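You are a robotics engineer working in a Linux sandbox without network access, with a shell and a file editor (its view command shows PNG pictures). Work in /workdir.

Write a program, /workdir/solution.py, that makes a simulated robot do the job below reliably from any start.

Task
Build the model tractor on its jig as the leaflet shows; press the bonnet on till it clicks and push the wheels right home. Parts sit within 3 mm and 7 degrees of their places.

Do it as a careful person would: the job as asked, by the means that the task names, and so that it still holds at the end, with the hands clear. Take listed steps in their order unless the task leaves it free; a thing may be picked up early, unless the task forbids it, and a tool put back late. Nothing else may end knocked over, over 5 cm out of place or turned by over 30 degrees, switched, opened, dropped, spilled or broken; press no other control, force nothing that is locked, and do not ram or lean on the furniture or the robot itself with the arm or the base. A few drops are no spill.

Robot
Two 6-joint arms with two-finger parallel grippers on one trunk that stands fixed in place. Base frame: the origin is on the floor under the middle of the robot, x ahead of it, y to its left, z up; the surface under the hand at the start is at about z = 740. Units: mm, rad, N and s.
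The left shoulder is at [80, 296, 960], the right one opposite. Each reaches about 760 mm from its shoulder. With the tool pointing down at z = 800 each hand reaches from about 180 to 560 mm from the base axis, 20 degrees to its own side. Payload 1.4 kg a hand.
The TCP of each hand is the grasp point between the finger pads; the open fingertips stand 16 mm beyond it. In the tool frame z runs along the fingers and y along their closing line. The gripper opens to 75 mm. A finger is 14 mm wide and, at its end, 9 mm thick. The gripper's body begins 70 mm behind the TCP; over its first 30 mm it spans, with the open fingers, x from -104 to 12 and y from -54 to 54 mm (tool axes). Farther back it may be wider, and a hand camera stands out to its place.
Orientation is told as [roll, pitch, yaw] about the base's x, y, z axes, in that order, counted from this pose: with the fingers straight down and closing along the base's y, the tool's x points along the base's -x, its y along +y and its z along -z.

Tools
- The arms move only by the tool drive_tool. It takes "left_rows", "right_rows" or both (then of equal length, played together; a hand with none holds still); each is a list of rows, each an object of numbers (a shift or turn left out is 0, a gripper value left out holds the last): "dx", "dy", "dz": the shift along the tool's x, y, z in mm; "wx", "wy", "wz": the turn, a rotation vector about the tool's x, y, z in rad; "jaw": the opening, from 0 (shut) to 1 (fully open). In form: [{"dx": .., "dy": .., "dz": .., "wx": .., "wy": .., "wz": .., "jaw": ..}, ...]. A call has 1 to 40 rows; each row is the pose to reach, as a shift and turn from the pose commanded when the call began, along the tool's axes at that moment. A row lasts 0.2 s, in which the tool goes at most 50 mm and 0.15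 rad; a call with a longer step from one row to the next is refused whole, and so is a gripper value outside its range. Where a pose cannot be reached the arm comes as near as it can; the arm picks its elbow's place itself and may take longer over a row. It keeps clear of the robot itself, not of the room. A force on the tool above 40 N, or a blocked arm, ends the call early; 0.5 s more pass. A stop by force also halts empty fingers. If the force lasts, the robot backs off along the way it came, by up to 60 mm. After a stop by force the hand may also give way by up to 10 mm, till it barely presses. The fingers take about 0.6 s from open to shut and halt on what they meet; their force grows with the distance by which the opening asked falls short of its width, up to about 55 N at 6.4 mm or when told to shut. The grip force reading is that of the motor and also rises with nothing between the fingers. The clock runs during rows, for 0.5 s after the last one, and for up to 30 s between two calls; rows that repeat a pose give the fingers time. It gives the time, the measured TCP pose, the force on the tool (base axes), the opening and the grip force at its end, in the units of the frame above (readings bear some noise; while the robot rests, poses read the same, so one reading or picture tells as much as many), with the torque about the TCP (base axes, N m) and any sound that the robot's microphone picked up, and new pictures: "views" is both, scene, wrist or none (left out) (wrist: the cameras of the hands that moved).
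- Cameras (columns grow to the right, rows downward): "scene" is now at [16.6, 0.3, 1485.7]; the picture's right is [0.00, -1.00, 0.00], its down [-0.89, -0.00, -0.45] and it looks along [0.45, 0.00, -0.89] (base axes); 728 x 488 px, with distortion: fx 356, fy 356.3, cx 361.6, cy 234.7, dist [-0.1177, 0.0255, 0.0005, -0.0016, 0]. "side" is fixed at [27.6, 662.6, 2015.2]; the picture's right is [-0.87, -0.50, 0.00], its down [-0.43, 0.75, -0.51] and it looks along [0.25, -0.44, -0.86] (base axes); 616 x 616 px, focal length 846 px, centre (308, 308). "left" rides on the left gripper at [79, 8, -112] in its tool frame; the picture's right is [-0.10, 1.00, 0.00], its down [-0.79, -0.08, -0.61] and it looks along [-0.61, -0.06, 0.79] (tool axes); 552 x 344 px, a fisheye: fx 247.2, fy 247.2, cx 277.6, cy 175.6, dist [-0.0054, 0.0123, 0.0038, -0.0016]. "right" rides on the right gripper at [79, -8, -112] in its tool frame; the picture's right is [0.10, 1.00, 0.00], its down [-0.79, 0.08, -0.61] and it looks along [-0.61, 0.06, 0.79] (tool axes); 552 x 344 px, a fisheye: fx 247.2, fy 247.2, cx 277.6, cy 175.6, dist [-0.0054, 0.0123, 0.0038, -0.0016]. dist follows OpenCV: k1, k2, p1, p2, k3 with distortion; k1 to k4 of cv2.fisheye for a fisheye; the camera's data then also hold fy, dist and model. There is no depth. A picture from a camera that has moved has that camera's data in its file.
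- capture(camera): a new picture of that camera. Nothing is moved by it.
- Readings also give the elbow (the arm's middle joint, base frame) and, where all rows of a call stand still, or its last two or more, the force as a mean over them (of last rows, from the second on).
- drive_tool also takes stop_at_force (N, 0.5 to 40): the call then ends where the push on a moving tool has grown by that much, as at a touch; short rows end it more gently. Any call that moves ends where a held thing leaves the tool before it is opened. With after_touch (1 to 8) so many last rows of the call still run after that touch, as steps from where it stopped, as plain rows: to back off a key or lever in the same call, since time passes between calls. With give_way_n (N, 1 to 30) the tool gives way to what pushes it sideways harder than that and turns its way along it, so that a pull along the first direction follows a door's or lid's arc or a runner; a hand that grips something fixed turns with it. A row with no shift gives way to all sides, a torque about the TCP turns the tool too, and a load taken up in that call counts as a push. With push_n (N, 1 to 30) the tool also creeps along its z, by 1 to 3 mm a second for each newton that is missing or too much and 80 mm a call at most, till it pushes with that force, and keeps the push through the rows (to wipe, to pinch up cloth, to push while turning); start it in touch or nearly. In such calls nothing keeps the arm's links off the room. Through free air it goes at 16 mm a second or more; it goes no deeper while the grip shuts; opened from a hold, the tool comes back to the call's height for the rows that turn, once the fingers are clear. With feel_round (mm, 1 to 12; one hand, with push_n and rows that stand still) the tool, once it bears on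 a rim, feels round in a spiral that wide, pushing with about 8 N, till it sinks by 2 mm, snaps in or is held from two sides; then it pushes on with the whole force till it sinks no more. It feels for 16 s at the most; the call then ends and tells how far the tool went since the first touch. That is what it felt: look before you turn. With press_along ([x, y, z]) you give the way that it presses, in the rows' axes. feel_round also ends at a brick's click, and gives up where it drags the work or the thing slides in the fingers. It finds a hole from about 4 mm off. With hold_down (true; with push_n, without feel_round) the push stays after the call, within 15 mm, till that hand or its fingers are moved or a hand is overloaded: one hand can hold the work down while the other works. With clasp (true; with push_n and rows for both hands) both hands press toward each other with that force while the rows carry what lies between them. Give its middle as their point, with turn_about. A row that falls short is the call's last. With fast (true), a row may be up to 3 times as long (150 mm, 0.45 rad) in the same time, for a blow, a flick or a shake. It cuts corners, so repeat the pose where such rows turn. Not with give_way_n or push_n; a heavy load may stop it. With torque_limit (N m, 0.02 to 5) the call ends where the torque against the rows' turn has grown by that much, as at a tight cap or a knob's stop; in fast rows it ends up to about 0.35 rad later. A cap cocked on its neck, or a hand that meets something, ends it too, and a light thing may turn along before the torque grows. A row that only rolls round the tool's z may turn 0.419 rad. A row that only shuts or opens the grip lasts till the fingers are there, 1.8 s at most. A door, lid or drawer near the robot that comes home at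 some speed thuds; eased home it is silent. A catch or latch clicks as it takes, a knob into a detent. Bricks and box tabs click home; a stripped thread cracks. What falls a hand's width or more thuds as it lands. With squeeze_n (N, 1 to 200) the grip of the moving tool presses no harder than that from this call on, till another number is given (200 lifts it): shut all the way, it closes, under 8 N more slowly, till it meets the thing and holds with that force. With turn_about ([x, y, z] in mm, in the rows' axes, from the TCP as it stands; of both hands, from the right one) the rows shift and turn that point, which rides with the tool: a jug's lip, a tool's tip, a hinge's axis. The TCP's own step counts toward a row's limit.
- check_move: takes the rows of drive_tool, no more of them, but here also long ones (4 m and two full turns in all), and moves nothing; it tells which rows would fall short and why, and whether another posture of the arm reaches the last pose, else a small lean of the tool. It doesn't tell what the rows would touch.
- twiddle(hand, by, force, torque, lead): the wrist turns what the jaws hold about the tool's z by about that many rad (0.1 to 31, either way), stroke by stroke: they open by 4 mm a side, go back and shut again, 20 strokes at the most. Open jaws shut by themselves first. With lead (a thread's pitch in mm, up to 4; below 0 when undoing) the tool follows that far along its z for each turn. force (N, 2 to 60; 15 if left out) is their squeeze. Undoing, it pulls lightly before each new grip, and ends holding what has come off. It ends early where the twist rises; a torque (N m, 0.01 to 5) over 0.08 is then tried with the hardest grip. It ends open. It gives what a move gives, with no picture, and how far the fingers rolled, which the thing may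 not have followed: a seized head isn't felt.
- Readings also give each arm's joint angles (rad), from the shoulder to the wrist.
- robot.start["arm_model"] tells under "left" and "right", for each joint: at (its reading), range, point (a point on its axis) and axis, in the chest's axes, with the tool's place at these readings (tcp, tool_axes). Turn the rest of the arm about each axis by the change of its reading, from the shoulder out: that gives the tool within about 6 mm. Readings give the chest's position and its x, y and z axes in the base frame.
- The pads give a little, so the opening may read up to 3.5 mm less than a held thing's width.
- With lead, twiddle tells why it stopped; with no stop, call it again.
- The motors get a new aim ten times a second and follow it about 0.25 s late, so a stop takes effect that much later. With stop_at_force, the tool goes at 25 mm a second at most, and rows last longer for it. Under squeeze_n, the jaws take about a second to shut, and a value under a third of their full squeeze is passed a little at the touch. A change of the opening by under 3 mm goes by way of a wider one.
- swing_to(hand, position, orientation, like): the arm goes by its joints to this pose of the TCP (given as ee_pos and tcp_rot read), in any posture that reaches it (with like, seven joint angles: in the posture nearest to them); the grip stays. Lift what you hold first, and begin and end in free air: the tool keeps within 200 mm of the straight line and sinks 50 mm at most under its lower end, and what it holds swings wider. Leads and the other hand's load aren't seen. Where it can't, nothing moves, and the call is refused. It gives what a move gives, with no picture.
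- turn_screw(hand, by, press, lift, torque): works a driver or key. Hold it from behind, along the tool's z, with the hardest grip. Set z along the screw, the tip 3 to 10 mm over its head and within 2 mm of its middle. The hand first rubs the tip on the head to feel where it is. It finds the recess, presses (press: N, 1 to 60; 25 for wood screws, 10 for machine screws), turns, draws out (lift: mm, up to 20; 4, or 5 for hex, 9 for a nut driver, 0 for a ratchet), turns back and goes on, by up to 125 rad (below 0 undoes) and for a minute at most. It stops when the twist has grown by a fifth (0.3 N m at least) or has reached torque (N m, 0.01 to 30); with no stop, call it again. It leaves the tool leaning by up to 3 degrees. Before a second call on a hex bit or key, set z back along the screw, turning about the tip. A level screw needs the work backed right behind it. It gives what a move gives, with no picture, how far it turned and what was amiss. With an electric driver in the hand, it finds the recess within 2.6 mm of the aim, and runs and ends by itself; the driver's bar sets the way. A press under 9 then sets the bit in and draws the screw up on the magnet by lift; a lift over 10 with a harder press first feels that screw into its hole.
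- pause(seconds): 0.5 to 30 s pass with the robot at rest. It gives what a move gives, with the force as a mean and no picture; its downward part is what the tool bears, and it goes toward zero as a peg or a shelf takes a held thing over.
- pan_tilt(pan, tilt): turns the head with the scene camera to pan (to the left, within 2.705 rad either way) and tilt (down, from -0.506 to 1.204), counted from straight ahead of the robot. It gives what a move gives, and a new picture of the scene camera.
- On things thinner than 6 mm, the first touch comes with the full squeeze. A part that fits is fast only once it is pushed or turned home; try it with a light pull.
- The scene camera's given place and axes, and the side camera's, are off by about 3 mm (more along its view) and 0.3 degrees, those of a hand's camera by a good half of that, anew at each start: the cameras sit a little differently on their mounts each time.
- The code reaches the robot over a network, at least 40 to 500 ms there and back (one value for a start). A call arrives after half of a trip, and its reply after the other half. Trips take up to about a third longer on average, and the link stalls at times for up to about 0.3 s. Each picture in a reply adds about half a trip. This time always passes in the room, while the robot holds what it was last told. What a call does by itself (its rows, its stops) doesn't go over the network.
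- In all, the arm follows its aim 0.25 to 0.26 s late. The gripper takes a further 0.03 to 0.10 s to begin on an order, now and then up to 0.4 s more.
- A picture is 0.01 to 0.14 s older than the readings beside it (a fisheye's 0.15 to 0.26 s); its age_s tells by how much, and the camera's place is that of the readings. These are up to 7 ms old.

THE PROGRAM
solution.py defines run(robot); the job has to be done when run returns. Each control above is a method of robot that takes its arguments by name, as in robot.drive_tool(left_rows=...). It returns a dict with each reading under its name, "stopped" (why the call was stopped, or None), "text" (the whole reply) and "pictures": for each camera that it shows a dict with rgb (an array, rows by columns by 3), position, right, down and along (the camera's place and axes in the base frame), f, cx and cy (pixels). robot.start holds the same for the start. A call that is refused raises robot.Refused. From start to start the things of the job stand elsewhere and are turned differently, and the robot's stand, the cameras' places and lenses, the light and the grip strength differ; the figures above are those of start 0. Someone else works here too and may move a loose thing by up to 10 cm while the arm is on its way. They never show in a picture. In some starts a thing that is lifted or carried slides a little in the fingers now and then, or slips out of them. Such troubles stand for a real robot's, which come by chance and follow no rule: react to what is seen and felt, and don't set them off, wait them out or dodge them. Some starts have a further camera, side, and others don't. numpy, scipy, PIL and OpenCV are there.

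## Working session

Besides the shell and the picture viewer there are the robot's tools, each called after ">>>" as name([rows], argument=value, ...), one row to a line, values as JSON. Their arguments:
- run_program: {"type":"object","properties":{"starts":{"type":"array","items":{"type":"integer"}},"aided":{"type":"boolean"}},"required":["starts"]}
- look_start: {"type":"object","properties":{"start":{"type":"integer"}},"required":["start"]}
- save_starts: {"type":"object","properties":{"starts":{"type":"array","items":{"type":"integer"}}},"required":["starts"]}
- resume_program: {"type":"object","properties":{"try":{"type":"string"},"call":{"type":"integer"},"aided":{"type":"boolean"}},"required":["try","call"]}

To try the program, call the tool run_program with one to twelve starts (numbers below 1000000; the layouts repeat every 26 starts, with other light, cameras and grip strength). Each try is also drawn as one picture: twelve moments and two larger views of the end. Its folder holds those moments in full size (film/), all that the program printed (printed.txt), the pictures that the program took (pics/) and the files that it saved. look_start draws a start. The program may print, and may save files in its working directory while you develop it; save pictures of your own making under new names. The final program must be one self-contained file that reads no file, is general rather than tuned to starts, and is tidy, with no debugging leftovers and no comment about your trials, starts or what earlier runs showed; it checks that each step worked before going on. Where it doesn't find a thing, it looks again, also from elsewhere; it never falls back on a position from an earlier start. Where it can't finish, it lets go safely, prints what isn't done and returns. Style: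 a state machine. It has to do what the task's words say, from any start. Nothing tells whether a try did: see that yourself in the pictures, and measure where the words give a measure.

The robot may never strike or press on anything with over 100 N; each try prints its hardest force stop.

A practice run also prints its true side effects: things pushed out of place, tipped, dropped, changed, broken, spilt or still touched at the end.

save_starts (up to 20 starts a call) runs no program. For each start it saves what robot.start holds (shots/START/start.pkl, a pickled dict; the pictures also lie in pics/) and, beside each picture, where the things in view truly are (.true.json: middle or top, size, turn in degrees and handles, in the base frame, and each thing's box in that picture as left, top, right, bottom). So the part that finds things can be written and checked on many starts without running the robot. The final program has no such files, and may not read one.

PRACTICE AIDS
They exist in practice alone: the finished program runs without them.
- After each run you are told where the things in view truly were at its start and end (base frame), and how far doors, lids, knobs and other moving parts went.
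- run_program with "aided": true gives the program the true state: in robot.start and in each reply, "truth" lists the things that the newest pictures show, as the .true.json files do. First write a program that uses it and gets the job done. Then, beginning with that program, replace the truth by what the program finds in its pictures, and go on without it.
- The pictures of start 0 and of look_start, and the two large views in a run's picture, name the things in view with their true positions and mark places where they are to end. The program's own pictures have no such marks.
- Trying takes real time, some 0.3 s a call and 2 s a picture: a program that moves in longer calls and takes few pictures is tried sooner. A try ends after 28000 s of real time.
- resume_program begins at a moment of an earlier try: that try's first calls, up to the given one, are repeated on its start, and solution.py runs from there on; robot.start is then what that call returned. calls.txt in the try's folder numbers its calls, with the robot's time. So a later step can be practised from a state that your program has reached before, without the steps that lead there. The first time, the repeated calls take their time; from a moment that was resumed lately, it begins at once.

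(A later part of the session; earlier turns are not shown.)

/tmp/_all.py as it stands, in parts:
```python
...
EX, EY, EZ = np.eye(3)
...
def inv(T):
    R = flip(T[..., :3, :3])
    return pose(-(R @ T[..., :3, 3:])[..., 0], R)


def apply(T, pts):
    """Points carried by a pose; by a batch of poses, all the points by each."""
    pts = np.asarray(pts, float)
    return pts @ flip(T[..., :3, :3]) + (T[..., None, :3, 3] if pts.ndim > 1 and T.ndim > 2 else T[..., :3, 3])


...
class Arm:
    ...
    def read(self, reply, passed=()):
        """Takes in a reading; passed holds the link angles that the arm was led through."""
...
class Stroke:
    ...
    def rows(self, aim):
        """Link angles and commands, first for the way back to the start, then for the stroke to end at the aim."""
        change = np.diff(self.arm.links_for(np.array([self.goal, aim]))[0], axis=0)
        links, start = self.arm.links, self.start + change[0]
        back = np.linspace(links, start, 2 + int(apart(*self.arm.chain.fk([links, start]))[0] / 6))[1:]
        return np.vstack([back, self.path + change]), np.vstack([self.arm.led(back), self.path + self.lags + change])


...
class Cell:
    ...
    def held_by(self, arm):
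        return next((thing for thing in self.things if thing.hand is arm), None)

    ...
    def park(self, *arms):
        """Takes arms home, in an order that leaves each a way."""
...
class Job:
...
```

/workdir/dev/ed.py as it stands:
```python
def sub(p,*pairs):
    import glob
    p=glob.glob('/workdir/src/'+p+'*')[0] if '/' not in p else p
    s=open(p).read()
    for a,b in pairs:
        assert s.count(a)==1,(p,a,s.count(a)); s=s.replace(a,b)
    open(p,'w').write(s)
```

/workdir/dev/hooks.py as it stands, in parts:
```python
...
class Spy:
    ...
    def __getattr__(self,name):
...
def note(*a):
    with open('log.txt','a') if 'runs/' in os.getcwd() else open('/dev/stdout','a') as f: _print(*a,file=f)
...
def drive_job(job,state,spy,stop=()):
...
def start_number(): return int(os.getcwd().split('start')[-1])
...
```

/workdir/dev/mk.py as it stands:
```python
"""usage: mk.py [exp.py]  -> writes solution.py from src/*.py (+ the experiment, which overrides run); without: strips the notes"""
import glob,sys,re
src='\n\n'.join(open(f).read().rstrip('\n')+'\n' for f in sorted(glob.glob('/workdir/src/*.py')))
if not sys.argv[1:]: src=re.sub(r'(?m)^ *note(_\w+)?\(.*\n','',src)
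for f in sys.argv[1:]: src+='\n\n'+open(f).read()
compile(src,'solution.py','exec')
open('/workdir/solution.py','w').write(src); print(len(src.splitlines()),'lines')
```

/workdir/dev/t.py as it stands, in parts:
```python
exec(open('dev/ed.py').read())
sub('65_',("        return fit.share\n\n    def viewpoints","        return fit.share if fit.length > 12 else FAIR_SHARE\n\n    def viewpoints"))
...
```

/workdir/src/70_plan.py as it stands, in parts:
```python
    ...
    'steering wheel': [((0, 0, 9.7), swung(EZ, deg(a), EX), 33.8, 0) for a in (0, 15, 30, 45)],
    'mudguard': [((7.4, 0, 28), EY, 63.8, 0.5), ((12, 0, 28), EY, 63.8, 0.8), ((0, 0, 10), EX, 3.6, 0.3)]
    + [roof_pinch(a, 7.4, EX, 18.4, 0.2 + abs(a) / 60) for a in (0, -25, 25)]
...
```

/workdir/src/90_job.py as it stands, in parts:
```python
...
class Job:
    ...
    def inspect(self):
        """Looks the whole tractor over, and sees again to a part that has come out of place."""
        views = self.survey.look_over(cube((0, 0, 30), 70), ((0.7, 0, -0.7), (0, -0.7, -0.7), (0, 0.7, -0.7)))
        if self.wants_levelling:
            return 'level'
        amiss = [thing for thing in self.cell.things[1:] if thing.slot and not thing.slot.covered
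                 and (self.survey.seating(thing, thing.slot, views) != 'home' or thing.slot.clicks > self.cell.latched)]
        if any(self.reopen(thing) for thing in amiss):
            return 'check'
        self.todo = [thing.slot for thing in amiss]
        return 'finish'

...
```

```bash
cd /workdir; cat > /tmp/e.py <<'E'
exec(open('dev/ed.py').read())
sub('70_',("[((7.4, 0, 28), EY, 63.8, 0.5), ((12, 0, 28), EY, 63.8, 0.8),","[((7.4, 0, 28), EY, 63.8, 4.5), ((12, 0, 28), EY, 63.8, 4.8),"))
sub('90_',('''come out of place."""
        views =''','''come out of place."""
        self.cell.park(*self.cell.arms)
        views ='''))
E
python3 /tmp/e.py; cat > dev/x_drop.py <<'E'
class Clumsy(Spy):
    """Practice only: lets a carried part go now and then, to try the recovery."""
    def drive_tool(self,**k):
        call=Spy.__getattr__(self,'drive_tool'); job=self.__dict__.get('job')
        side='left' if 'left_rows' in k else 'right'; rows=k[side+'_rows']
        arm=job and next(a for a in job.cell.arms if a.side==side); held=job and job.cell.held_by(arm)
        if not held or arm.retreat or len(rows)<12 or self.drops>=4 or held.kind=='rear wheel' and self.__dict__.get('rear') or self.rng.random()>0.16: return call(**k)
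        self.drops+=1; n=int(self.rng.integers(5,len(rows)-2)); rows=[dict(r) for r in rows[:n]]
        self.rear=self.__dict__.get('rear') or held.kind=='rear wheel'
        rows[n-2]['jaw']=min(1.0,(arm.opening+20)/75); call(**{side+'_rows':rows})
        r=dict(call(**{side+'_rows':[{'jaw':0.0}]})); note('  DROPPED',held.kind,'from',apply(inv(job.cell.board),r[side+'_ee_pos']))
        r['stopped']=f'stopped in row {n} ({side} hand): the held thing left the tool'
        return r
def run(robot):
    spy=Clumsy(robot); spy.drops=0; spy.rng=np.random.default_rng(start_number()); job=Job(spy); spy.job=job
    drive_job(job,'set_up',spy)
E
python3 dev/mk.py dev/hooks.py dev/x_drop.py
```

```text
3120 lines
```

>>> run_program(starts=[222,223,224,225,227,229,230,231,232,237], aided=true)

```text
start 222: the program ran to its end; ended at 1984 s after 988 calls; force stops 0; side effects: none; picture: runs/040_start222/film.png
truly, at the start (base frame, mm): engine block middle [504.0, 332.0, 761.0], turned 127.0 degrees; radiator middle [408.0, 248.0, 770.0], turned 177.0 degrees; exhaust stack middle [475.0, 160.0, 776.0], turned -90.0 degrees; steering wheel middle [530.0, 246.0, 756.0], turned -151.0 degrees; tractor seat middle [393.0, 335.0, 759.0], turned -148.0 degrees; mudguard middle [531.0, 169.0, 759.0], turned 12.0 degrees; big rear wheel middle [340.0, -190.0, 791.0], turned -90.0 degrees; small front wheel middle [555.0, -135.0, 774.0], turned -90.0 degrees; mudguard middle [307.0, 95.0, 759.0], turned 120.0 degrees; big rear wheel middle [440.0, -250.0, 791.0], turned -90.0 degrees; small front wheel middle [555.0, -230.0, 774.0], turned -90.0 degrees; bonnet middle [394.0, 165.0, 766.0], turned 25.0 degrees; tractor chassis middle [420.0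, 0.0, 816.0], turned -90.0 degrees; tractor kit board middle [455.0, 0.0, 769.0], turned -90.0 degrees
truly, at the end (base frame, mm): engine block middle [420.0, 40.0, 811.0], turned 90.0 degrees; radiator middle [420.0, 81.0, 816.0], turned 91.0 degrees; exhaust stack middle [419.0, 62.0, 870.0], turned -58.0 degrees; steering wheel middle [420.0, -16.0, 850.0], turned 150.0 degrees; tractor seat middle [421.0, -56.0, 833.0], turned -90.0 degrees; mudguard middle [457.0, -54.0, 829.0], turned -90.0 degrees; big rear wheel middle [373.0, -55.0, 800.0], turned -90.0 degrees; small front wheel middle [461.0, 71.0, 782.0], turned -90.0 degrees; mudguard middle [384.0, -55.0, 829.0], turned 90.0 degrees; big rear wheel middle [468.0, -54.0, 800.0], turned -89.0 degrees; small front wheel middle [379.0, 70.0, 782.0], turned -90.0 degrees; bonnet middle [420.0, 45.0, 838.0], turned -90.0 degrees
the bonnet has left the left hand
the bonnet has left the left hand
the bonnet has left the left hand
the chassis hangs on an edge of its jig
the chassis hangs on an edge of its jig
the chassis hangs on an edge of its jig
the chassis hangs on an edge of its jig
the tractor is built

start 223: the program ran to its end; ended at 2200 s after 1005 calls; force stops 0; side effects: tr guard1 on the floor; picture: runs/040_start223/film.png
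truly, at the start (base frame, mm): engine block middle [328.0, 305.0, 755.0], turned 91.0 degrees; radiator middle [522.0, 346.0, 770.0], turned -35.0 degrees; exhaust stack middle [525.0, 210.0, 776.0], turned -90.0 degrees; steering wheel middle [476.0, 368.0, 747.0], turned 164.0 degrees; tractor seat middle [571.0, 290.0, 769.0], turned -178.0 degrees; mudguard middle [593.0, 102.0, 759.0], turned 88.0 degrees; big rear wheel middle [390.0, -140.0, 791.0], turned -90.0 degrees; small front wheel middle [605.0, -85.0, 774.0], turned -90.0 degrees; mudguard middle [526.0, -91.0, 759.0], turned 42.0 degrees; big rear wheel middle [490.0, -200.0, 791.0], turned -90.0 degrees; small front wheel middle [605.0, -180.0, 774.0], turned -90.0 degrees; bonnet middle [455.0, 256.0, 766.0], turned -90.0 degrees
truly, at the end (base frame, mm): engine block middle [470.0, 90.0, 811.0], turned -89.0 degrees; radiator middle [469.0, 131.0, 816.0], turned -89.0 degrees; exhaust stack middle [471.0, 112.0, 870.0], turned -105.0 degrees; steering wheel middle [470.0, 34.0, 850.0], turned 146.0 degrees; tractor seat middle [471.0, -6.0, 833.0], turned -89.0 degrees; mudguard middle [507.0, -5.0, 829.0], turned -89.0 degrees; big rear wheel middle [390.0, -140.0, 792.0], turned -90.0 degrees; small front wheel middle [605.0, -85.0, 774.0], turned -90.0 degrees; mudguard middle [192.0, 415.0, 9.0], turned 46.0 degrees; big rear wheel middle [490.0, -200.0, 792.0], turned -90.0 degrees; small front wheel middle [605.0, -180.0, 774.0], turned -90.0 degrees; bonnet middle [470.0, 95.0, 838.0], turned -89.0 degrees
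the mudguard has left the left hand
not done: mudguard, left; front wheel, right; front wheel, left; rear wheel, right; rear wheel, left

start 224: the program ran to its end; ended at 2487 s after 978 calls; force stops 0; side effects: tr guard1 on the floor; picture: runs/040_start224/film.png
truly, at the start (base frame, mm): engine block middle [314.0, 93.0, 751.0], turned 93.0 degrees; radiator middle [401.0, 291.0, 770.0], turned 135.0 degrees; exhaust stack middle [525.0, 160.0, 776.0], turned -90.0 degrees; steering wheel middle [512.0, 298.0, 756.0], turned -128.0 degrees; tractor seat middle [432.0, 363.0, 759.0], turned 109.0 degrees; mudguard middle [500.0, -149.0, 759.0], turned 165.0 degrees; big rear wheel middle [390.0, -190.0, 791.0], turned -90.0 degrees; small front wheel middle [605.0, -135.0, 774.0], turned -90.0 degrees; mudguard middle [353.0, -8.0, 759.0], turned 0.0 degrees; big rear wheel middle [490.0, -250.0, 791.0], turned -90.0 degrees; small front wheel middle [605.0, -230.0, 774.0], turned -90.0 degrees; bonnet middle [455.0, 206.0, 766.0], turned -90.0 degrees
truly, at the end (base frame, mm): engine block middle [469.0, 40.0, 811.0], turned -90.0 degrees; radiator middle [469.0, 81.0, 816.0], turned 90.0 degrees; exhaust stack middle [470.0, 62.0, 870.0], turned -94.0 degrees; steering wheel middle [470.0, -16.0, 850.0], turned 147.0 degrees; tractor seat middle [470.0, -56.0, 833.0], turned -90.0 degrees; mudguard middle [507.0, -55.0, 829.0], turned -90.0 degrees; big rear wheel middle [390.0, -190.0, 792.0], turned -90.0 degrees; small front wheel middle [605.0, -135.0, 774.0], turned -90.0 degrees; mudguard middle [266.0, 223.0, 5.0], turned 173.0 degrees; big rear wheel middle [490.0, -250.0, 792.0], turned -90.0 degrees; small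 front wheel middle [605.0, -230.0, 774.0], turned -90.0 degrees; bonnet middle [470.0, 45.0, 838.0], turned -89.0 degrees
the bonnet has left the left hand
the mudguard has left the right hand
the mudguard has left the right hand
not done: mudguard, left; front wheel, right; front wheel, left; rear wheel, right; rear wheel, left

start 225: the program ran to its end; ended at 1731 s after 871 calls; force stops 0; side effects: none; picture: runs/040_start225/film.png
truly, at the start (base frame, mm): engine block middle [354.0, 124.0, 765.0], turned -1.0 degrees; radiator middle [388.0, 287.0, 770.0], turned -73.0 degrees; exhaust stack middle [525.0, 260.0, 776.0], turned -90.0 degrees; steering wheel middle [548.0, 420.0, 747.0], turned -176.0 degrees; tractor seat middle [373.0, 404.0, 769.0], turned 86.0 degrees; mudguard middle [631.0, 139.0, 759.0], turned 176.0 degrees; big rear wheel middle [390.0, -90.0, 791.0], turned -90.0 degrees; small front wheel middle [605.0, -35.0, 774.0], turned -90.0 degrees; mudguard middle [542.0, -184.0, 759.0], turned -143.0 degrees; big rear wheel middle [490.0, -150.0, 791.0], turned -90.0 degrees; small front wheel middle [605.0, -130.0, 774.0], turned -90.0 degrees; bonnet middle [455.0, 306.0, 766.0], turned -90.0 degrees
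truly, at the end (base frame, mm): engine block middle [470.0, 141.0, 811.0], turned -90.0 degrees; radiator middle [470.0, 182.0, 816.0], turned -90.0 degrees; exhaust stack middle [471.0, 163.0, 870.0], turned -123.0 degrees; steering wheel middle [470.0, 85.0, 850.0], turned -57.0 degrees; tractor seat middle [470.0, 44.0, 833.0], turned -90.0 degrees; mudguard middle [506.0, 46.0, 829.0], turned -90.0 degrees; big rear wheel middle [349.0, -104.0, 763.0], turned -48.0 degrees; small front wheel middle [511.0, 170.0, 782.0], turned -91.0 degrees; mudguard middle [433.0, 46.0, 829.0], turned 90.0 degrees; big rear wheel middle [516.0, 45.0, 800.0], turned -90.0 degrees; small front wheel middle [430.0, 171.0, 782.0], turned -90.0 degrees; bonnet middle [470.0, 146.0, 838.0], turned -90.0 degrees
the mudguard has left the right hand
the rear wheel has left the right hand
not done: rear wheel, left

start 227: the program ran to its end; ended at 1439 s after 754 calls; force stops 0; side effects: none; picture: runs/040_start227/film.png
truly, at the start (base frame, mm): engine block middle [299.0, 189.0, 765.0], turned 159.0 degrees; radiator middle [333.0, 20.0, 770.0], turned -16.0 degrees; exhaust stack middle [475.0, 110.0, 776.0], turned -90.0 degrees; steering wheel middle [513.0, 190.0, 756.0], turned 12.0 degrees; tractor seat middle [266.0, -11.0, 759.0], turned 146.0 degrees; mudguard middle [499.0, -222.0, 759.0], turned -155.0 degrees; big rear wheel middle [340.0, -240.0, 791.0], turned -90.0 degrees; small front wheel middle [555.0, -185.0, 774.0], turned -90.0 degrees; mudguard middle [539.0, 3.0, 759.0], turned -166.0 degrees; big rear wheel middle [440.0, -300.0, 791.0], turned -90.0 degrees; small front wheel middle [555.0, -280.0, 774.0], turned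 -90.0 degrees; bonnet middle [405.0, 156.0, 766.0], turned -90.0 degrees; tractor chassis middle [420.0, -50.0, 816.0], turned -90.0 degrees; tractor kit board middle [455.0, -50.0, 769.0], turned -90.0 degrees
truly, at the end (base frame, mm): engine block middle [420.0, -9.0, 811.0], turned 90.0 degrees; radiator middle [420.0, 31.0, 816.0], turned -90.0 degrees; exhaust stack middle [421.0, 12.0, 870.0], turned -34.0 degrees; steering wheel middle [420.0, -66.0, 850.0], turned -90.0 degrees; tractor seat middle [421.0, -106.0, 833.0], turned -90.0 degrees; mudguard middle [458.0, -104.0, 829.0], turned -90.0 degrees; big rear wheel middle [374.0, -105.0, 800.0], turned -90.0 degrees; small front wheel middle [461.0, 21.0, 782.0], turned -90.0 degrees; mudguard middle [384.0, -105.0, 829.0], turned 90.0 degrees; big rear wheel middle [468.0, -104.0, 800.0], turned -90.0 degrees; small front wheel middle [379.0, 20.0, 782.0], turned 91.0 degrees; bonnet middle [420.0, -5.0, 838.0], turned -90.0 degrees; tractor chassis middle [421.0, -50.0, 816.0], turned -90.0 degrees
the mudguard has left the right hand
the mudguard has left the right hand
the tractor is built

start 229: the program ran to its end; ended at 1779 s after 798 calls; force stops 0; side effects: none; picture: runs/040_start229/film.png
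truly, at the start (base frame, mm): engine block middle [462.0, 203.0, 765.0], turned -102.0 degrees; radiator middle [561.0, 271.0, 770.0], turned -141.0 degrees; exhaust stack middle [425.0, 160.0, 776.0], turned -90.0 degrees; steering wheel middle [392.0, 285.0, 756.0], turned -90.0 degrees; tractor seat middle [552.0, 89.0, 769.0], turned -74.0 degrees; mudguard middle [238.0, 296.0, 757.0], turned -91.0 degrees; big rear wheel middle [290.0, -190.0, 791.0], turned -90.0 degrees; small front wheel middle [505.0, -135.0, 774.0], turned -90.0 degrees; mudguard middle [490.0, 25.0, 759.0], turned -43.0 degrees; big rear wheel middle [390.0, -250.0, 791.0], turned -90.0 degrees; small front wheel middle [505.0, -230.0, 774.0], turned -90.0 degrees; bonnet middle [340.0, 178.0, 766.0], turned 17.0 degrees; tractor chassis middle [370.0, 0.0, 816.0], turned -90.0 degrees; tractor kit board middle [405.0, 0.0, 769.0], turned -90.0 degrees
truly, at the end (base frame, mm): engine block middle [370.0, 40.0, 811.0], turned -90.0 degrees; radiator middle [370.0, 81.0, 816.0], turned 90.0 degrees; exhaust stack middle [371.0, 63.0, 870.0], turned -102.0 degrees; steering wheel middle [371.0, -15.0, 850.0], turned -78.0 degrees; tractor seat middle [371.0, -56.0, 833.0], turned -88.0 degrees; mudguard middle [334.0, -55.0, 829.0], turned 90.0 degrees; big rear wheel middle [324.0, -55.0, 800.0], turned 90.0 degrees; small front wheel middle [411.0, 71.0, 782.0], turned -90.0 degrees; mudguard middle [407.0, -54.0, 829.0], turned -90.0 degrees; big rear wheel middle [418.0, -54.0, 800.0], turned 90.0 degrees; small front wheel middle [329.0, 70.0, 782.0], turned 90.0 degrees; bonnet middle [370.0, 46.0, 838.0], turned -90.0 degrees
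the engine has left the left hand
the mudguard has left the left hand
the front wheel has left the right hand
the front wheel has left the right hand
the tractor is built

start 230: the program ran to its end; ended at 1897 s after 859 calls; force stops 0; side effects: none; picture: runs/040_start230/film.png
truly, at the start (base frame, mm): engine block middle [288.0, 408.0, 755.0], turned -135.0 degrees; radiator middle [534.0, 80.0, 770.0], turned -131.0 degrees; exhaust stack middle [475.0, 210.0, 776.0], turned -90.0 degrees; steering wheel middle [479.0, 282.0, 756.0], turned 101.0 degrees; tractor seat middle [408.0, 350.0, 769.0], turned -132.0 degrees; mudguard middle [516.0, 392.0, 749.0], turned -176.0 degrees; big rear wheel middle [340.0, -140.0, 791.0], turned -90.0 degrees; small front wheel middle [555.0, -85.0, 774.0], turned -90.0 degrees; mudguard middle [595.0, 69.0, 759.0], turned -67.0 degrees; big rear wheel middle [440.0, -200.0, 791.0], turned -90.0 degrees; small front wheel middle [555.0, -180.0, 774.0], turned -90.0 degrees; bonnet middle [405.0, 256.0, 766.0], turned -90.0 degrees; tractor chassis middle [420.0, 50.0, 816.0], turned -90.0 degrees; tractor kit board middle [455.0, 50.0, 769.0], turned -90.0 degrees
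truly, at the end (base frame, mm): engine block middle [421.0, 91.0, 811.0], turned -90.0 degrees; radiator middle [420.0, 131.0, 816.0], turned 90.0 degrees; exhaust stack middle [421.0, 112.0, 870.0], turned -101.0 degrees; steering wheel middle [421.0, 34.0, 850.0], turned -90.0 degrees; tractor seat middle [421.0, -6.0, 833.0], turned -90.0 degrees; mudguard middle [457.0, -4.0, 829.0], turned -90.0 degrees; big rear wheel middle [374.0, -5.0, 800.0], turned -90.0 degrees; small front wheel middle [461.0, 121.0, 782.0], turned -90.0 degrees; mudguard middle [384.0, -5.0, 829.0], turned 90.0 degrees; big rear wheel middle [468.0, -4.0, 800.0], turned -90.0 degrees; small front wheel middle [379.0, 120.0, 782.0], turned -90.0 degrees; bonnet middle [420.0, 95.0, 838.0], turned -90.0 degrees
the radiator has left the left hand
the mudguard has left the right hand
the chassis hangs on an edge of its jig
the rear wheel has left the right hand
the tractor is built

start 231: the program ran to its end; ended at 1829 s after 831 calls; force stops 0; side effects: none; picture: runs/040_start231/film.png
truly, at the start (base frame, mm): engine block middle [552.0, 129.0, 765.0], turned -104.0 degrees; radiator middle [487.0, 156.0, 770.0], turned 110.0 degrees; exhaust stack middle [475.0, 60.0, 776.0], turned -90.0 degrees; steering wheel middle [436.0, 231.0, 746.0], turned 25.0 degrees; tractor seat middle [331.0, 195.0, 769.0], turned 25.0 degrees; mudguard middle [619.0, 22.0, 752.0], turned -53.0 degrees; big rear wheel middle [340.0, -290.0, 791.0], turned -90.0 degrees; small front wheel middle [555.0, -235.0, 774.0], turned -90.0 degrees; mudguard middle [556.0, -174.0, 759.0], turned 37.0 degrees; big rear wheel middle [440.0, -350.0, 791.0], turned -90.0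 degrees; small front wheel middle [555.0, -330.0, 774.0], turned -90.0 degrees; bonnet middle [405.0, 106.0, 766.0], turned -90.0 degrees
truly, at the end (base frame, mm): engine block middle [420.0, -60.0, 811.0], turned -90.0 degrees; radiator middle [420.0, -19.0, 816.0], turned 90.0 degrees; exhaust stack middle [421.0, -38.0, 870.0], turned 42.0 degrees; steering wheel middle [420.0, -116.0, 850.0], turned 29.0 degrees; tractor seat middle [421.0, -156.0, 833.0], turned -90.0 degrees; mudguard middle [384.0, -155.0, 829.0], turned 90.0 degrees; big rear wheel middle [374.0, -155.0, 800.0], turned -90.0 degrees; small front wheel middle [380.0, -30.0, 782.0], turned -90.0 degrees; mudguard middle [458.0, -154.0, 829.0], turned -90.0 degrees; big rear wheel middle [468.0, -154.0, 800.0], turned -90.0 degrees; small front wheel middle [461.0, -29.0, 782.0], turned -90.0 degrees; bonnet middle [420.0, -54.0, 838.0], turned -90.0 degrees; tractor chassis middle [421.0, -99.0, 816.0], turned -90.0 degrees
the bonnet has left the left hand
the seat has left the right hand
the tractor is built

start 232: the program ran to its end; ended at 1639 s after 806 calls; force stops 0; side effects: none; picture: runs/040_start232/film.png
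truly, at the start (base frame, mm): engine block middle [316.0, 138.0, 755.0], turned 88.0 degrees; radiator middle [350.0, 53.0, 770.0], turned 147.0 degrees; exhaust stack middle [525.0, 110.0, 776.0], turned -90.0 degrees; steering wheel middle [575.0, 257.0, 756.0], turned -10.0 degrees; tractor seat middle [320.0, 242.0, 753.0], turned 177.0 degrees; mudguard middle [566.0, -82.0, 759.0], turned -123.0 degrees; big rear wheel middle [390.0, -240.0, 791.0], turned -90.0 degrees; small front wheel middle [605.0, -185.0, 774.0], turned -90.0 degrees; mudguard middle [330.0, -123.0, 756.0], turned -22.0 degrees; big rear wheel middle [490.0, -300.0, 791.0], turned -90.0 degrees; small front wheel middle [605.0, -280.0, 774.0], turned -90.0 degrees; bonnet middle [455.0, 156.0, 766.0], turned -90.0 degrees; tractor chassis middle [470.0, -50.0, 816.0], turned -90.0 degrees; tractor kit board middle [505.0, -50.0, 769.0], turned -90.0 degrees
truly, at the end (base frame, mm): engine block middle [471.0, -11.0, 811.0], turned 90.0 degrees; radiator middle [470.0, 30.0, 816.0], turned 90.0 degrees; exhaust stack middle [472.0, 11.0, 870.0], turned -101.0 degrees; steering wheel middle [471.0, -67.0, 850.0], turned -86.0 degrees; tractor seat middle [471.0, -107.0, 833.0], turned -90.0 degrees; mudguard middle [508.0, -106.0, 829.0], turned -90.0 degrees; big rear wheel middle [424.0, -106.0, 800.0], turned -90.0 degrees; small front wheel middle [511.0, 19.0, 782.0], turned -90.0 degrees; mudguard middle [435.0, -106.0, 829.0], turned 90.0 degrees; big rear wheel middle [519.0, -105.0, 800.0], turned -90.0 degrees; small front wheel middle [430.0, 19.0, 782.0], turned -89.0 degrees; bonnet middle [471.0, -6.0, 838.0], turned -90.0 degrees
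the mudguard has left the left hand
the tractor is built

start 237: the program ran to its end; ended at 840 s after 423 calls; force stops 0; side effects: none; picture: runs/040_start237/film.png
truly, at the start (base frame, mm): engine block middle [444.0, 208.0, 765.0], turned -52.0 degrees; radiator middle [499.0, 31.0, 770.0], turned -165.0 degrees; exhaust stack middle [425.0, 110.0, 776.0], turned -90.0 degrees; steering wheel middle [330.0, 334.0, 746.0], turned 123.0 degrees; tractor seat middle [288.0, 248.0, 769.0], turned 74.0 degrees; mudguard middle [569.0, 159.0, 758.0], turned 90.0 degrees; big rear wheel middle [290.0, -240.0, 791.0], turned -90.0 degrees; small front wheel middle [505.0, -185.0, 774.0], turned -90.0 degrees; mudguard middle [541.0, -367.0, 757.0], turned 3.0 degrees; big rear wheel middle [390.0, -300.0, 791.0], turned -90.0 degrees; small front wheel middle [505.0, -280.0, 774.0], turned -90.0 degrees; bonnet middle [360.0, 174.0, 766.0], turned -109.0 degrees; tractor chassis middle [370.0, -50.0, 816.0], turned -90.0 degrees; tractor kit board middle [405.0, -50.0, 769.0], turned -90.0 degrees; tractor leaflet middle [695.0, -50.0, 873.0], turned -90.0 degrees
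truly, at the end (base frame, mm): engine block middle [370.0, -9.0, 811.0], turned -90.0 degrees; radiator middle [371.0, 32.0, 816.0], turned 91.0 degrees; exhaust stack middle [428.0, 110.0, 776.0], turned -88.0 degrees; steering wheel middle [330.0, 334.0, 746.0], turned 123.0 degrees; tractor seat middle [288.0, 248.0, 769.0], turned 74.0 degrees; mudguard middle [570.0, 159.0, 758.0], turned 90.0 degrees; big rear wheel middle [290.0, -240.0, 792.0], turned -90.0 degrees; small front wheel middle [505.0, -185.0, 774.0], turned -90.0 degrees; mudguard middle [541.0, -367.0, 757.0], turned 3.0 degrees; big rear wheel middle [390.0, -300.0, 792.0], turned -90.0 degrees; small front wheel middle [505.0, -280.0, 774.0], turned -90.0 degrees; bonnet middle [233.0, 79.0, 758.0], turned -91.0 degrees; tractor chassis middle [370.0, -49.0, 816.0], turned -90.0 degrees
the engine has left the left hand
the engine has left the right hand
the engine has left the left hand
the bonnet has left the left hand
not done: bonnet; exhaust; seat; steering wheel; mudguard, right; mudguard, left; front wheel, right; front wheel, left; rear wheel, right; rear wheel, left
```

```bash
cd /workdir; for s in 222 223 224 225 227 229 230 231 232 237; do echo "== $s"; grep -B3 'DROPPED' runs/040_start$s/log.txt | grep 'DROPPED\|^\[' | cut -c1-60 | tr '\n' ' '; echo; grep '^!!' runs/040_start$s/log.txt | grep -v 'left the\|is built' | cut -c4-70 | uniq -c | tr -s ' ' | tr '\n' ';'; echo; done; awk '/DROPPED bonnet/{p=1} p' runs/040_start237/log.txt | cut -c1-150 | head -40
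```

```text
== 222
  DROPPED bonnet from [ 18.  186.1 243.5]   DROPPED bonnet from [-21.6 288.1 292.5]   DROPPED bonnet from [-37.7 308.3 319.1] 
 1 push_home: the left hand was stopped in row 17 (left hand): the arm; 1 enter: the left hand is at the end of its reach; 1 push_home: the chassis is not where it was; 1 insert: the chassis is not where it was; 1 enter: the chassis is not where it was; 4 the chassis hangs on an edge of its jig;
== 223
[410] insert mudguard, right   DROPPED mudguard from [-72.7  21.2 294.8] 
 1 take: the seat is not where it was; 4 choose: the mudguard is not to be seen; 1 examine: the mudguard is not where it seemed to be; 5 choose: the mudguard is not to be seen; 1 examine: the mudguard is not where it seemed to be; 1 not done: mudguard, left; front wheel, right; front wheel, left; re;
== 224
[170] insert bonnet   DROPPED bonnet from [  0.1 136.3 147. ] [436] hand_over mudguard, right   DROPPED mudguard from [-140.9   -8.   228.8] [460] hand_over mudguard, right   DROPPED mudguard from [-115.2   23.2  214.8] 
 1 enter: the left hand is at the end of its reach; 1 examine: the mudguard is not where it seemed to be; 2 choose: the mudguard is not to be seen; 1 examine: the mudguard is not where it seemed to be; 1 examine: no hand can look there; 6 examine: the mudguard is not where it seemed to be; 1 not done: mudguard, left; front wheel, right; front wheel, left; re;
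== 225
[489] insert mudguard, right   DROPPED mudguard from [-113.4  -28.5  249.3] [820] insert rear wheel, left   DROPPED rear wheel from [-104.3 -192.6  115.9] 
 1 push_home: the left hand was stopped in row 14 (left hand): the arm; 1 push_home: the left arm cannot go that way; 2 examine: the mudguard is not where it seemed to be; 5 make_room: no grasp takes the rear wheel to its place; 1 not done: rear wheel, left;
== 227
[341] put_down mudguard, right   DROPPED mudguard from [ 84.5 -90.3 120.8] [367] hand_over mudguard, right   DROPPED mudguard from [-94.1  65.1 224.7] 

== 229
[103] insert engine   DROPPED engine from [ -7.9  38.  131.5] [429] hand_over mudguard, left   DROPPED mudguard from [-113.9  197.5   79.3] [571] hand_over front wheel, left   DROPPED front wheel from [ 105.8 -112.4  149.4] [595] hand_over front wheel, left   DROPPED front wheel from [ 34.4  24.  240.5] 

== 230
[56] insert radiator   DROPPED radiator from [ 15.8  81.4 167. ] [418] insert mudguard, right   DROPPED mudguard from [ 10.5 -79.4 219.6] [749] insert rear wheel, right   DROPPED rear wheel from [  83.4 -151.8  125.6] 
 1 enter: the chassis gives way to the mudguard; 1 the chassis hangs on an edge of its jig;
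== 231
[157] insert bonnet   DROPPED bonnet from [  8.7 123.3 137. ] [292] insert seat   DROPPED seat from [-31.6 126.7 194.1] 
 1 examine: the radiator is not where it seemed to be;
== 232
[499] hand_over mudguard, left   DROPPED mudguard from [-78.8   3.9 227. ] 
 1 push_home: the bonnet has missed its slot; 1 enter: the left hand is at the end of its reach;
== 237
[102] insert engine   DROPPED engine from [ -0.2  39.  108.2] [157] insert engine   DROPPED engine from [-57.8 107.7 218.7] [184] hand_over engine   DROPPED engine from [ 41.8 129.9 116.3] [283] insert bonnet   DROPPED bonnet from [ 74.9 142.4 134. ] 
 1 nudge: the left hand does not get to its place; 1 not done: bonnet; exhaust; seat; steering wheel; mudguard, right; m;
  DROPPED bonnet from [ 74.9 142.4 134. ]
!! the bonnet has left the left hand
!! insert: the left hand was stopped in row 7 (left hand): the held thing left the tool
[286] recover bonnet
[286] choose bonnet
  board [ 0.1 -0. ] 0.01
changed exhaust
holder exhaust 0.15
[290] examine bonnet
  identify bonnet bonnet q0.90 e0.79 (-20.2 202.5 24.4|19.0 125.4 -9.6)
  identify exhaust exhaust q0.28 e0.70 (54.4 159.6 0.4|0.5 9.1 11.1)
[296] make_room bonnet
  nudges 40 [26.4 26.6 27.  27.4 27.5 27.6] [26.4, 27.1, 27.4, 27.5]
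[296] nudge bonnet
  reach [-3.3 -1.3 -1.3] [-0.5  0.6 -0.3]
  reach [-1.1 -0.   1.6] [ 0.  -0.3  0.1]
[308] examine bonnet
  identify bonnet bonnet q0.93 e0.75 (-29.2 185.8 24.3|13.6 126.0 -7.2)
[314] make_room bonnet
  nudges 40 [23.9 24.7 25.9 26.  26.6 26.6] [24.0, 24.8, 25.9, 26.6]
[314] nudge bonnet
  reach [ 2.4 -0.3  1.4] [-0.1 -0.2  0.2]
[323] examine bonnet
  identify bonnet bonnet q0.91 e0.76 (-45.3 188.1 24.1|-2.8 126.9 1.5)
[329] make_room bonnet
  nudges 40 [23.2 24.1 24.4 24.4 24.9 24.9] [23.4, 24.2, 25.1, 25.3]
[329] nudge bonnet
  reach [-0.1 -0.6 -0.7] [-0.2 -0.2 -0.1]
[338] examine bonnet
  identify bonnet bonnet q0.88 e0.74 (-69.5 189.2 24.4|-10.4 126.9 5.2)
[344] make_room bonnet
  nudges 40 [19.4 20.2 20.3 20.5 21.1 22.5] [19.7, 20.3, 20.4, 20.6]
[344] nudge bonnet
  reach [  1.1   1.  -18. ] [ 1.  -1.  -0.8]
  reach [ -0.2   0.5 -14.6] [ 1.  -0.6 -1. ]
!! nudge: the left hand does not get to its place
[352] recover bonnet
[355] choose bonnet
  board [ 0.1 -0. ] 0.01
[358] make_room bonnet
```

```bash
cd /workdir && ls && wc -l src/* && cat dev/mk.py
```

```text
dev
mont.py
pics
runs
shots
solution.py
src
start0
v
    17 src/00_head.py
   124 src/10_geometry.py
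    80 src/20_kinematics.py
    73 src/25_calibration.py
   188 src/30_mat.py
   179 src/40_shape.py
    97 src/45_models.py
    23 src/47_slots.py
   148 src/50_sight.py
   193 src/52_search.py
   110 src/55_world.py
   185 src/60_arm.py
   373 src/65_cell.py
   186 src/68_survey.py
   378 src/70_plan.py
   212 src/80_hands.py
   161 src/85_fitting.py
   245 src/90_job.py
  2972 total
"""usage: mk.py [exp.py]  -> writes solution.py from src/*.py (+ the experiment, which overrides run); without: strips the notes"""
import glob,sys,re
src='\n\n'.join(open(f).read().rstrip('\n')+'\n' for f in sorted(glob.glob('/workdir/src/*.py')))
if not sys.argv[1:]: src=re.sub(r'(?m)^ *note(_\w+)?\(.*\n','',src)
for f in sys.argv[1:]: src+='\n\n'+open(f).read()
compile(src,'solution.py','exec')
open('/workdir/solution.py','w').write(src); print(len(src.splitlines()),'lines')
```

```bash
cd /workdir && python3 dev/mk.py && python3 dev/lint.py; grep -n "truth\|open(\|pickle\|note" solution.py | head; cp solution.py dev/final_v1.py
```

```text
2982 lines
unused def run 2979
long lines []
2519:        """After a setback: takes a hand back into free air, and notes the pose that let it down.
2771:    def reopen(self, thing):
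2794:        if bonnet.slot and not cell.latched and self.reopen(bonnet):
2934:        if any(self.reopen(thing) for thing in amiss):
```

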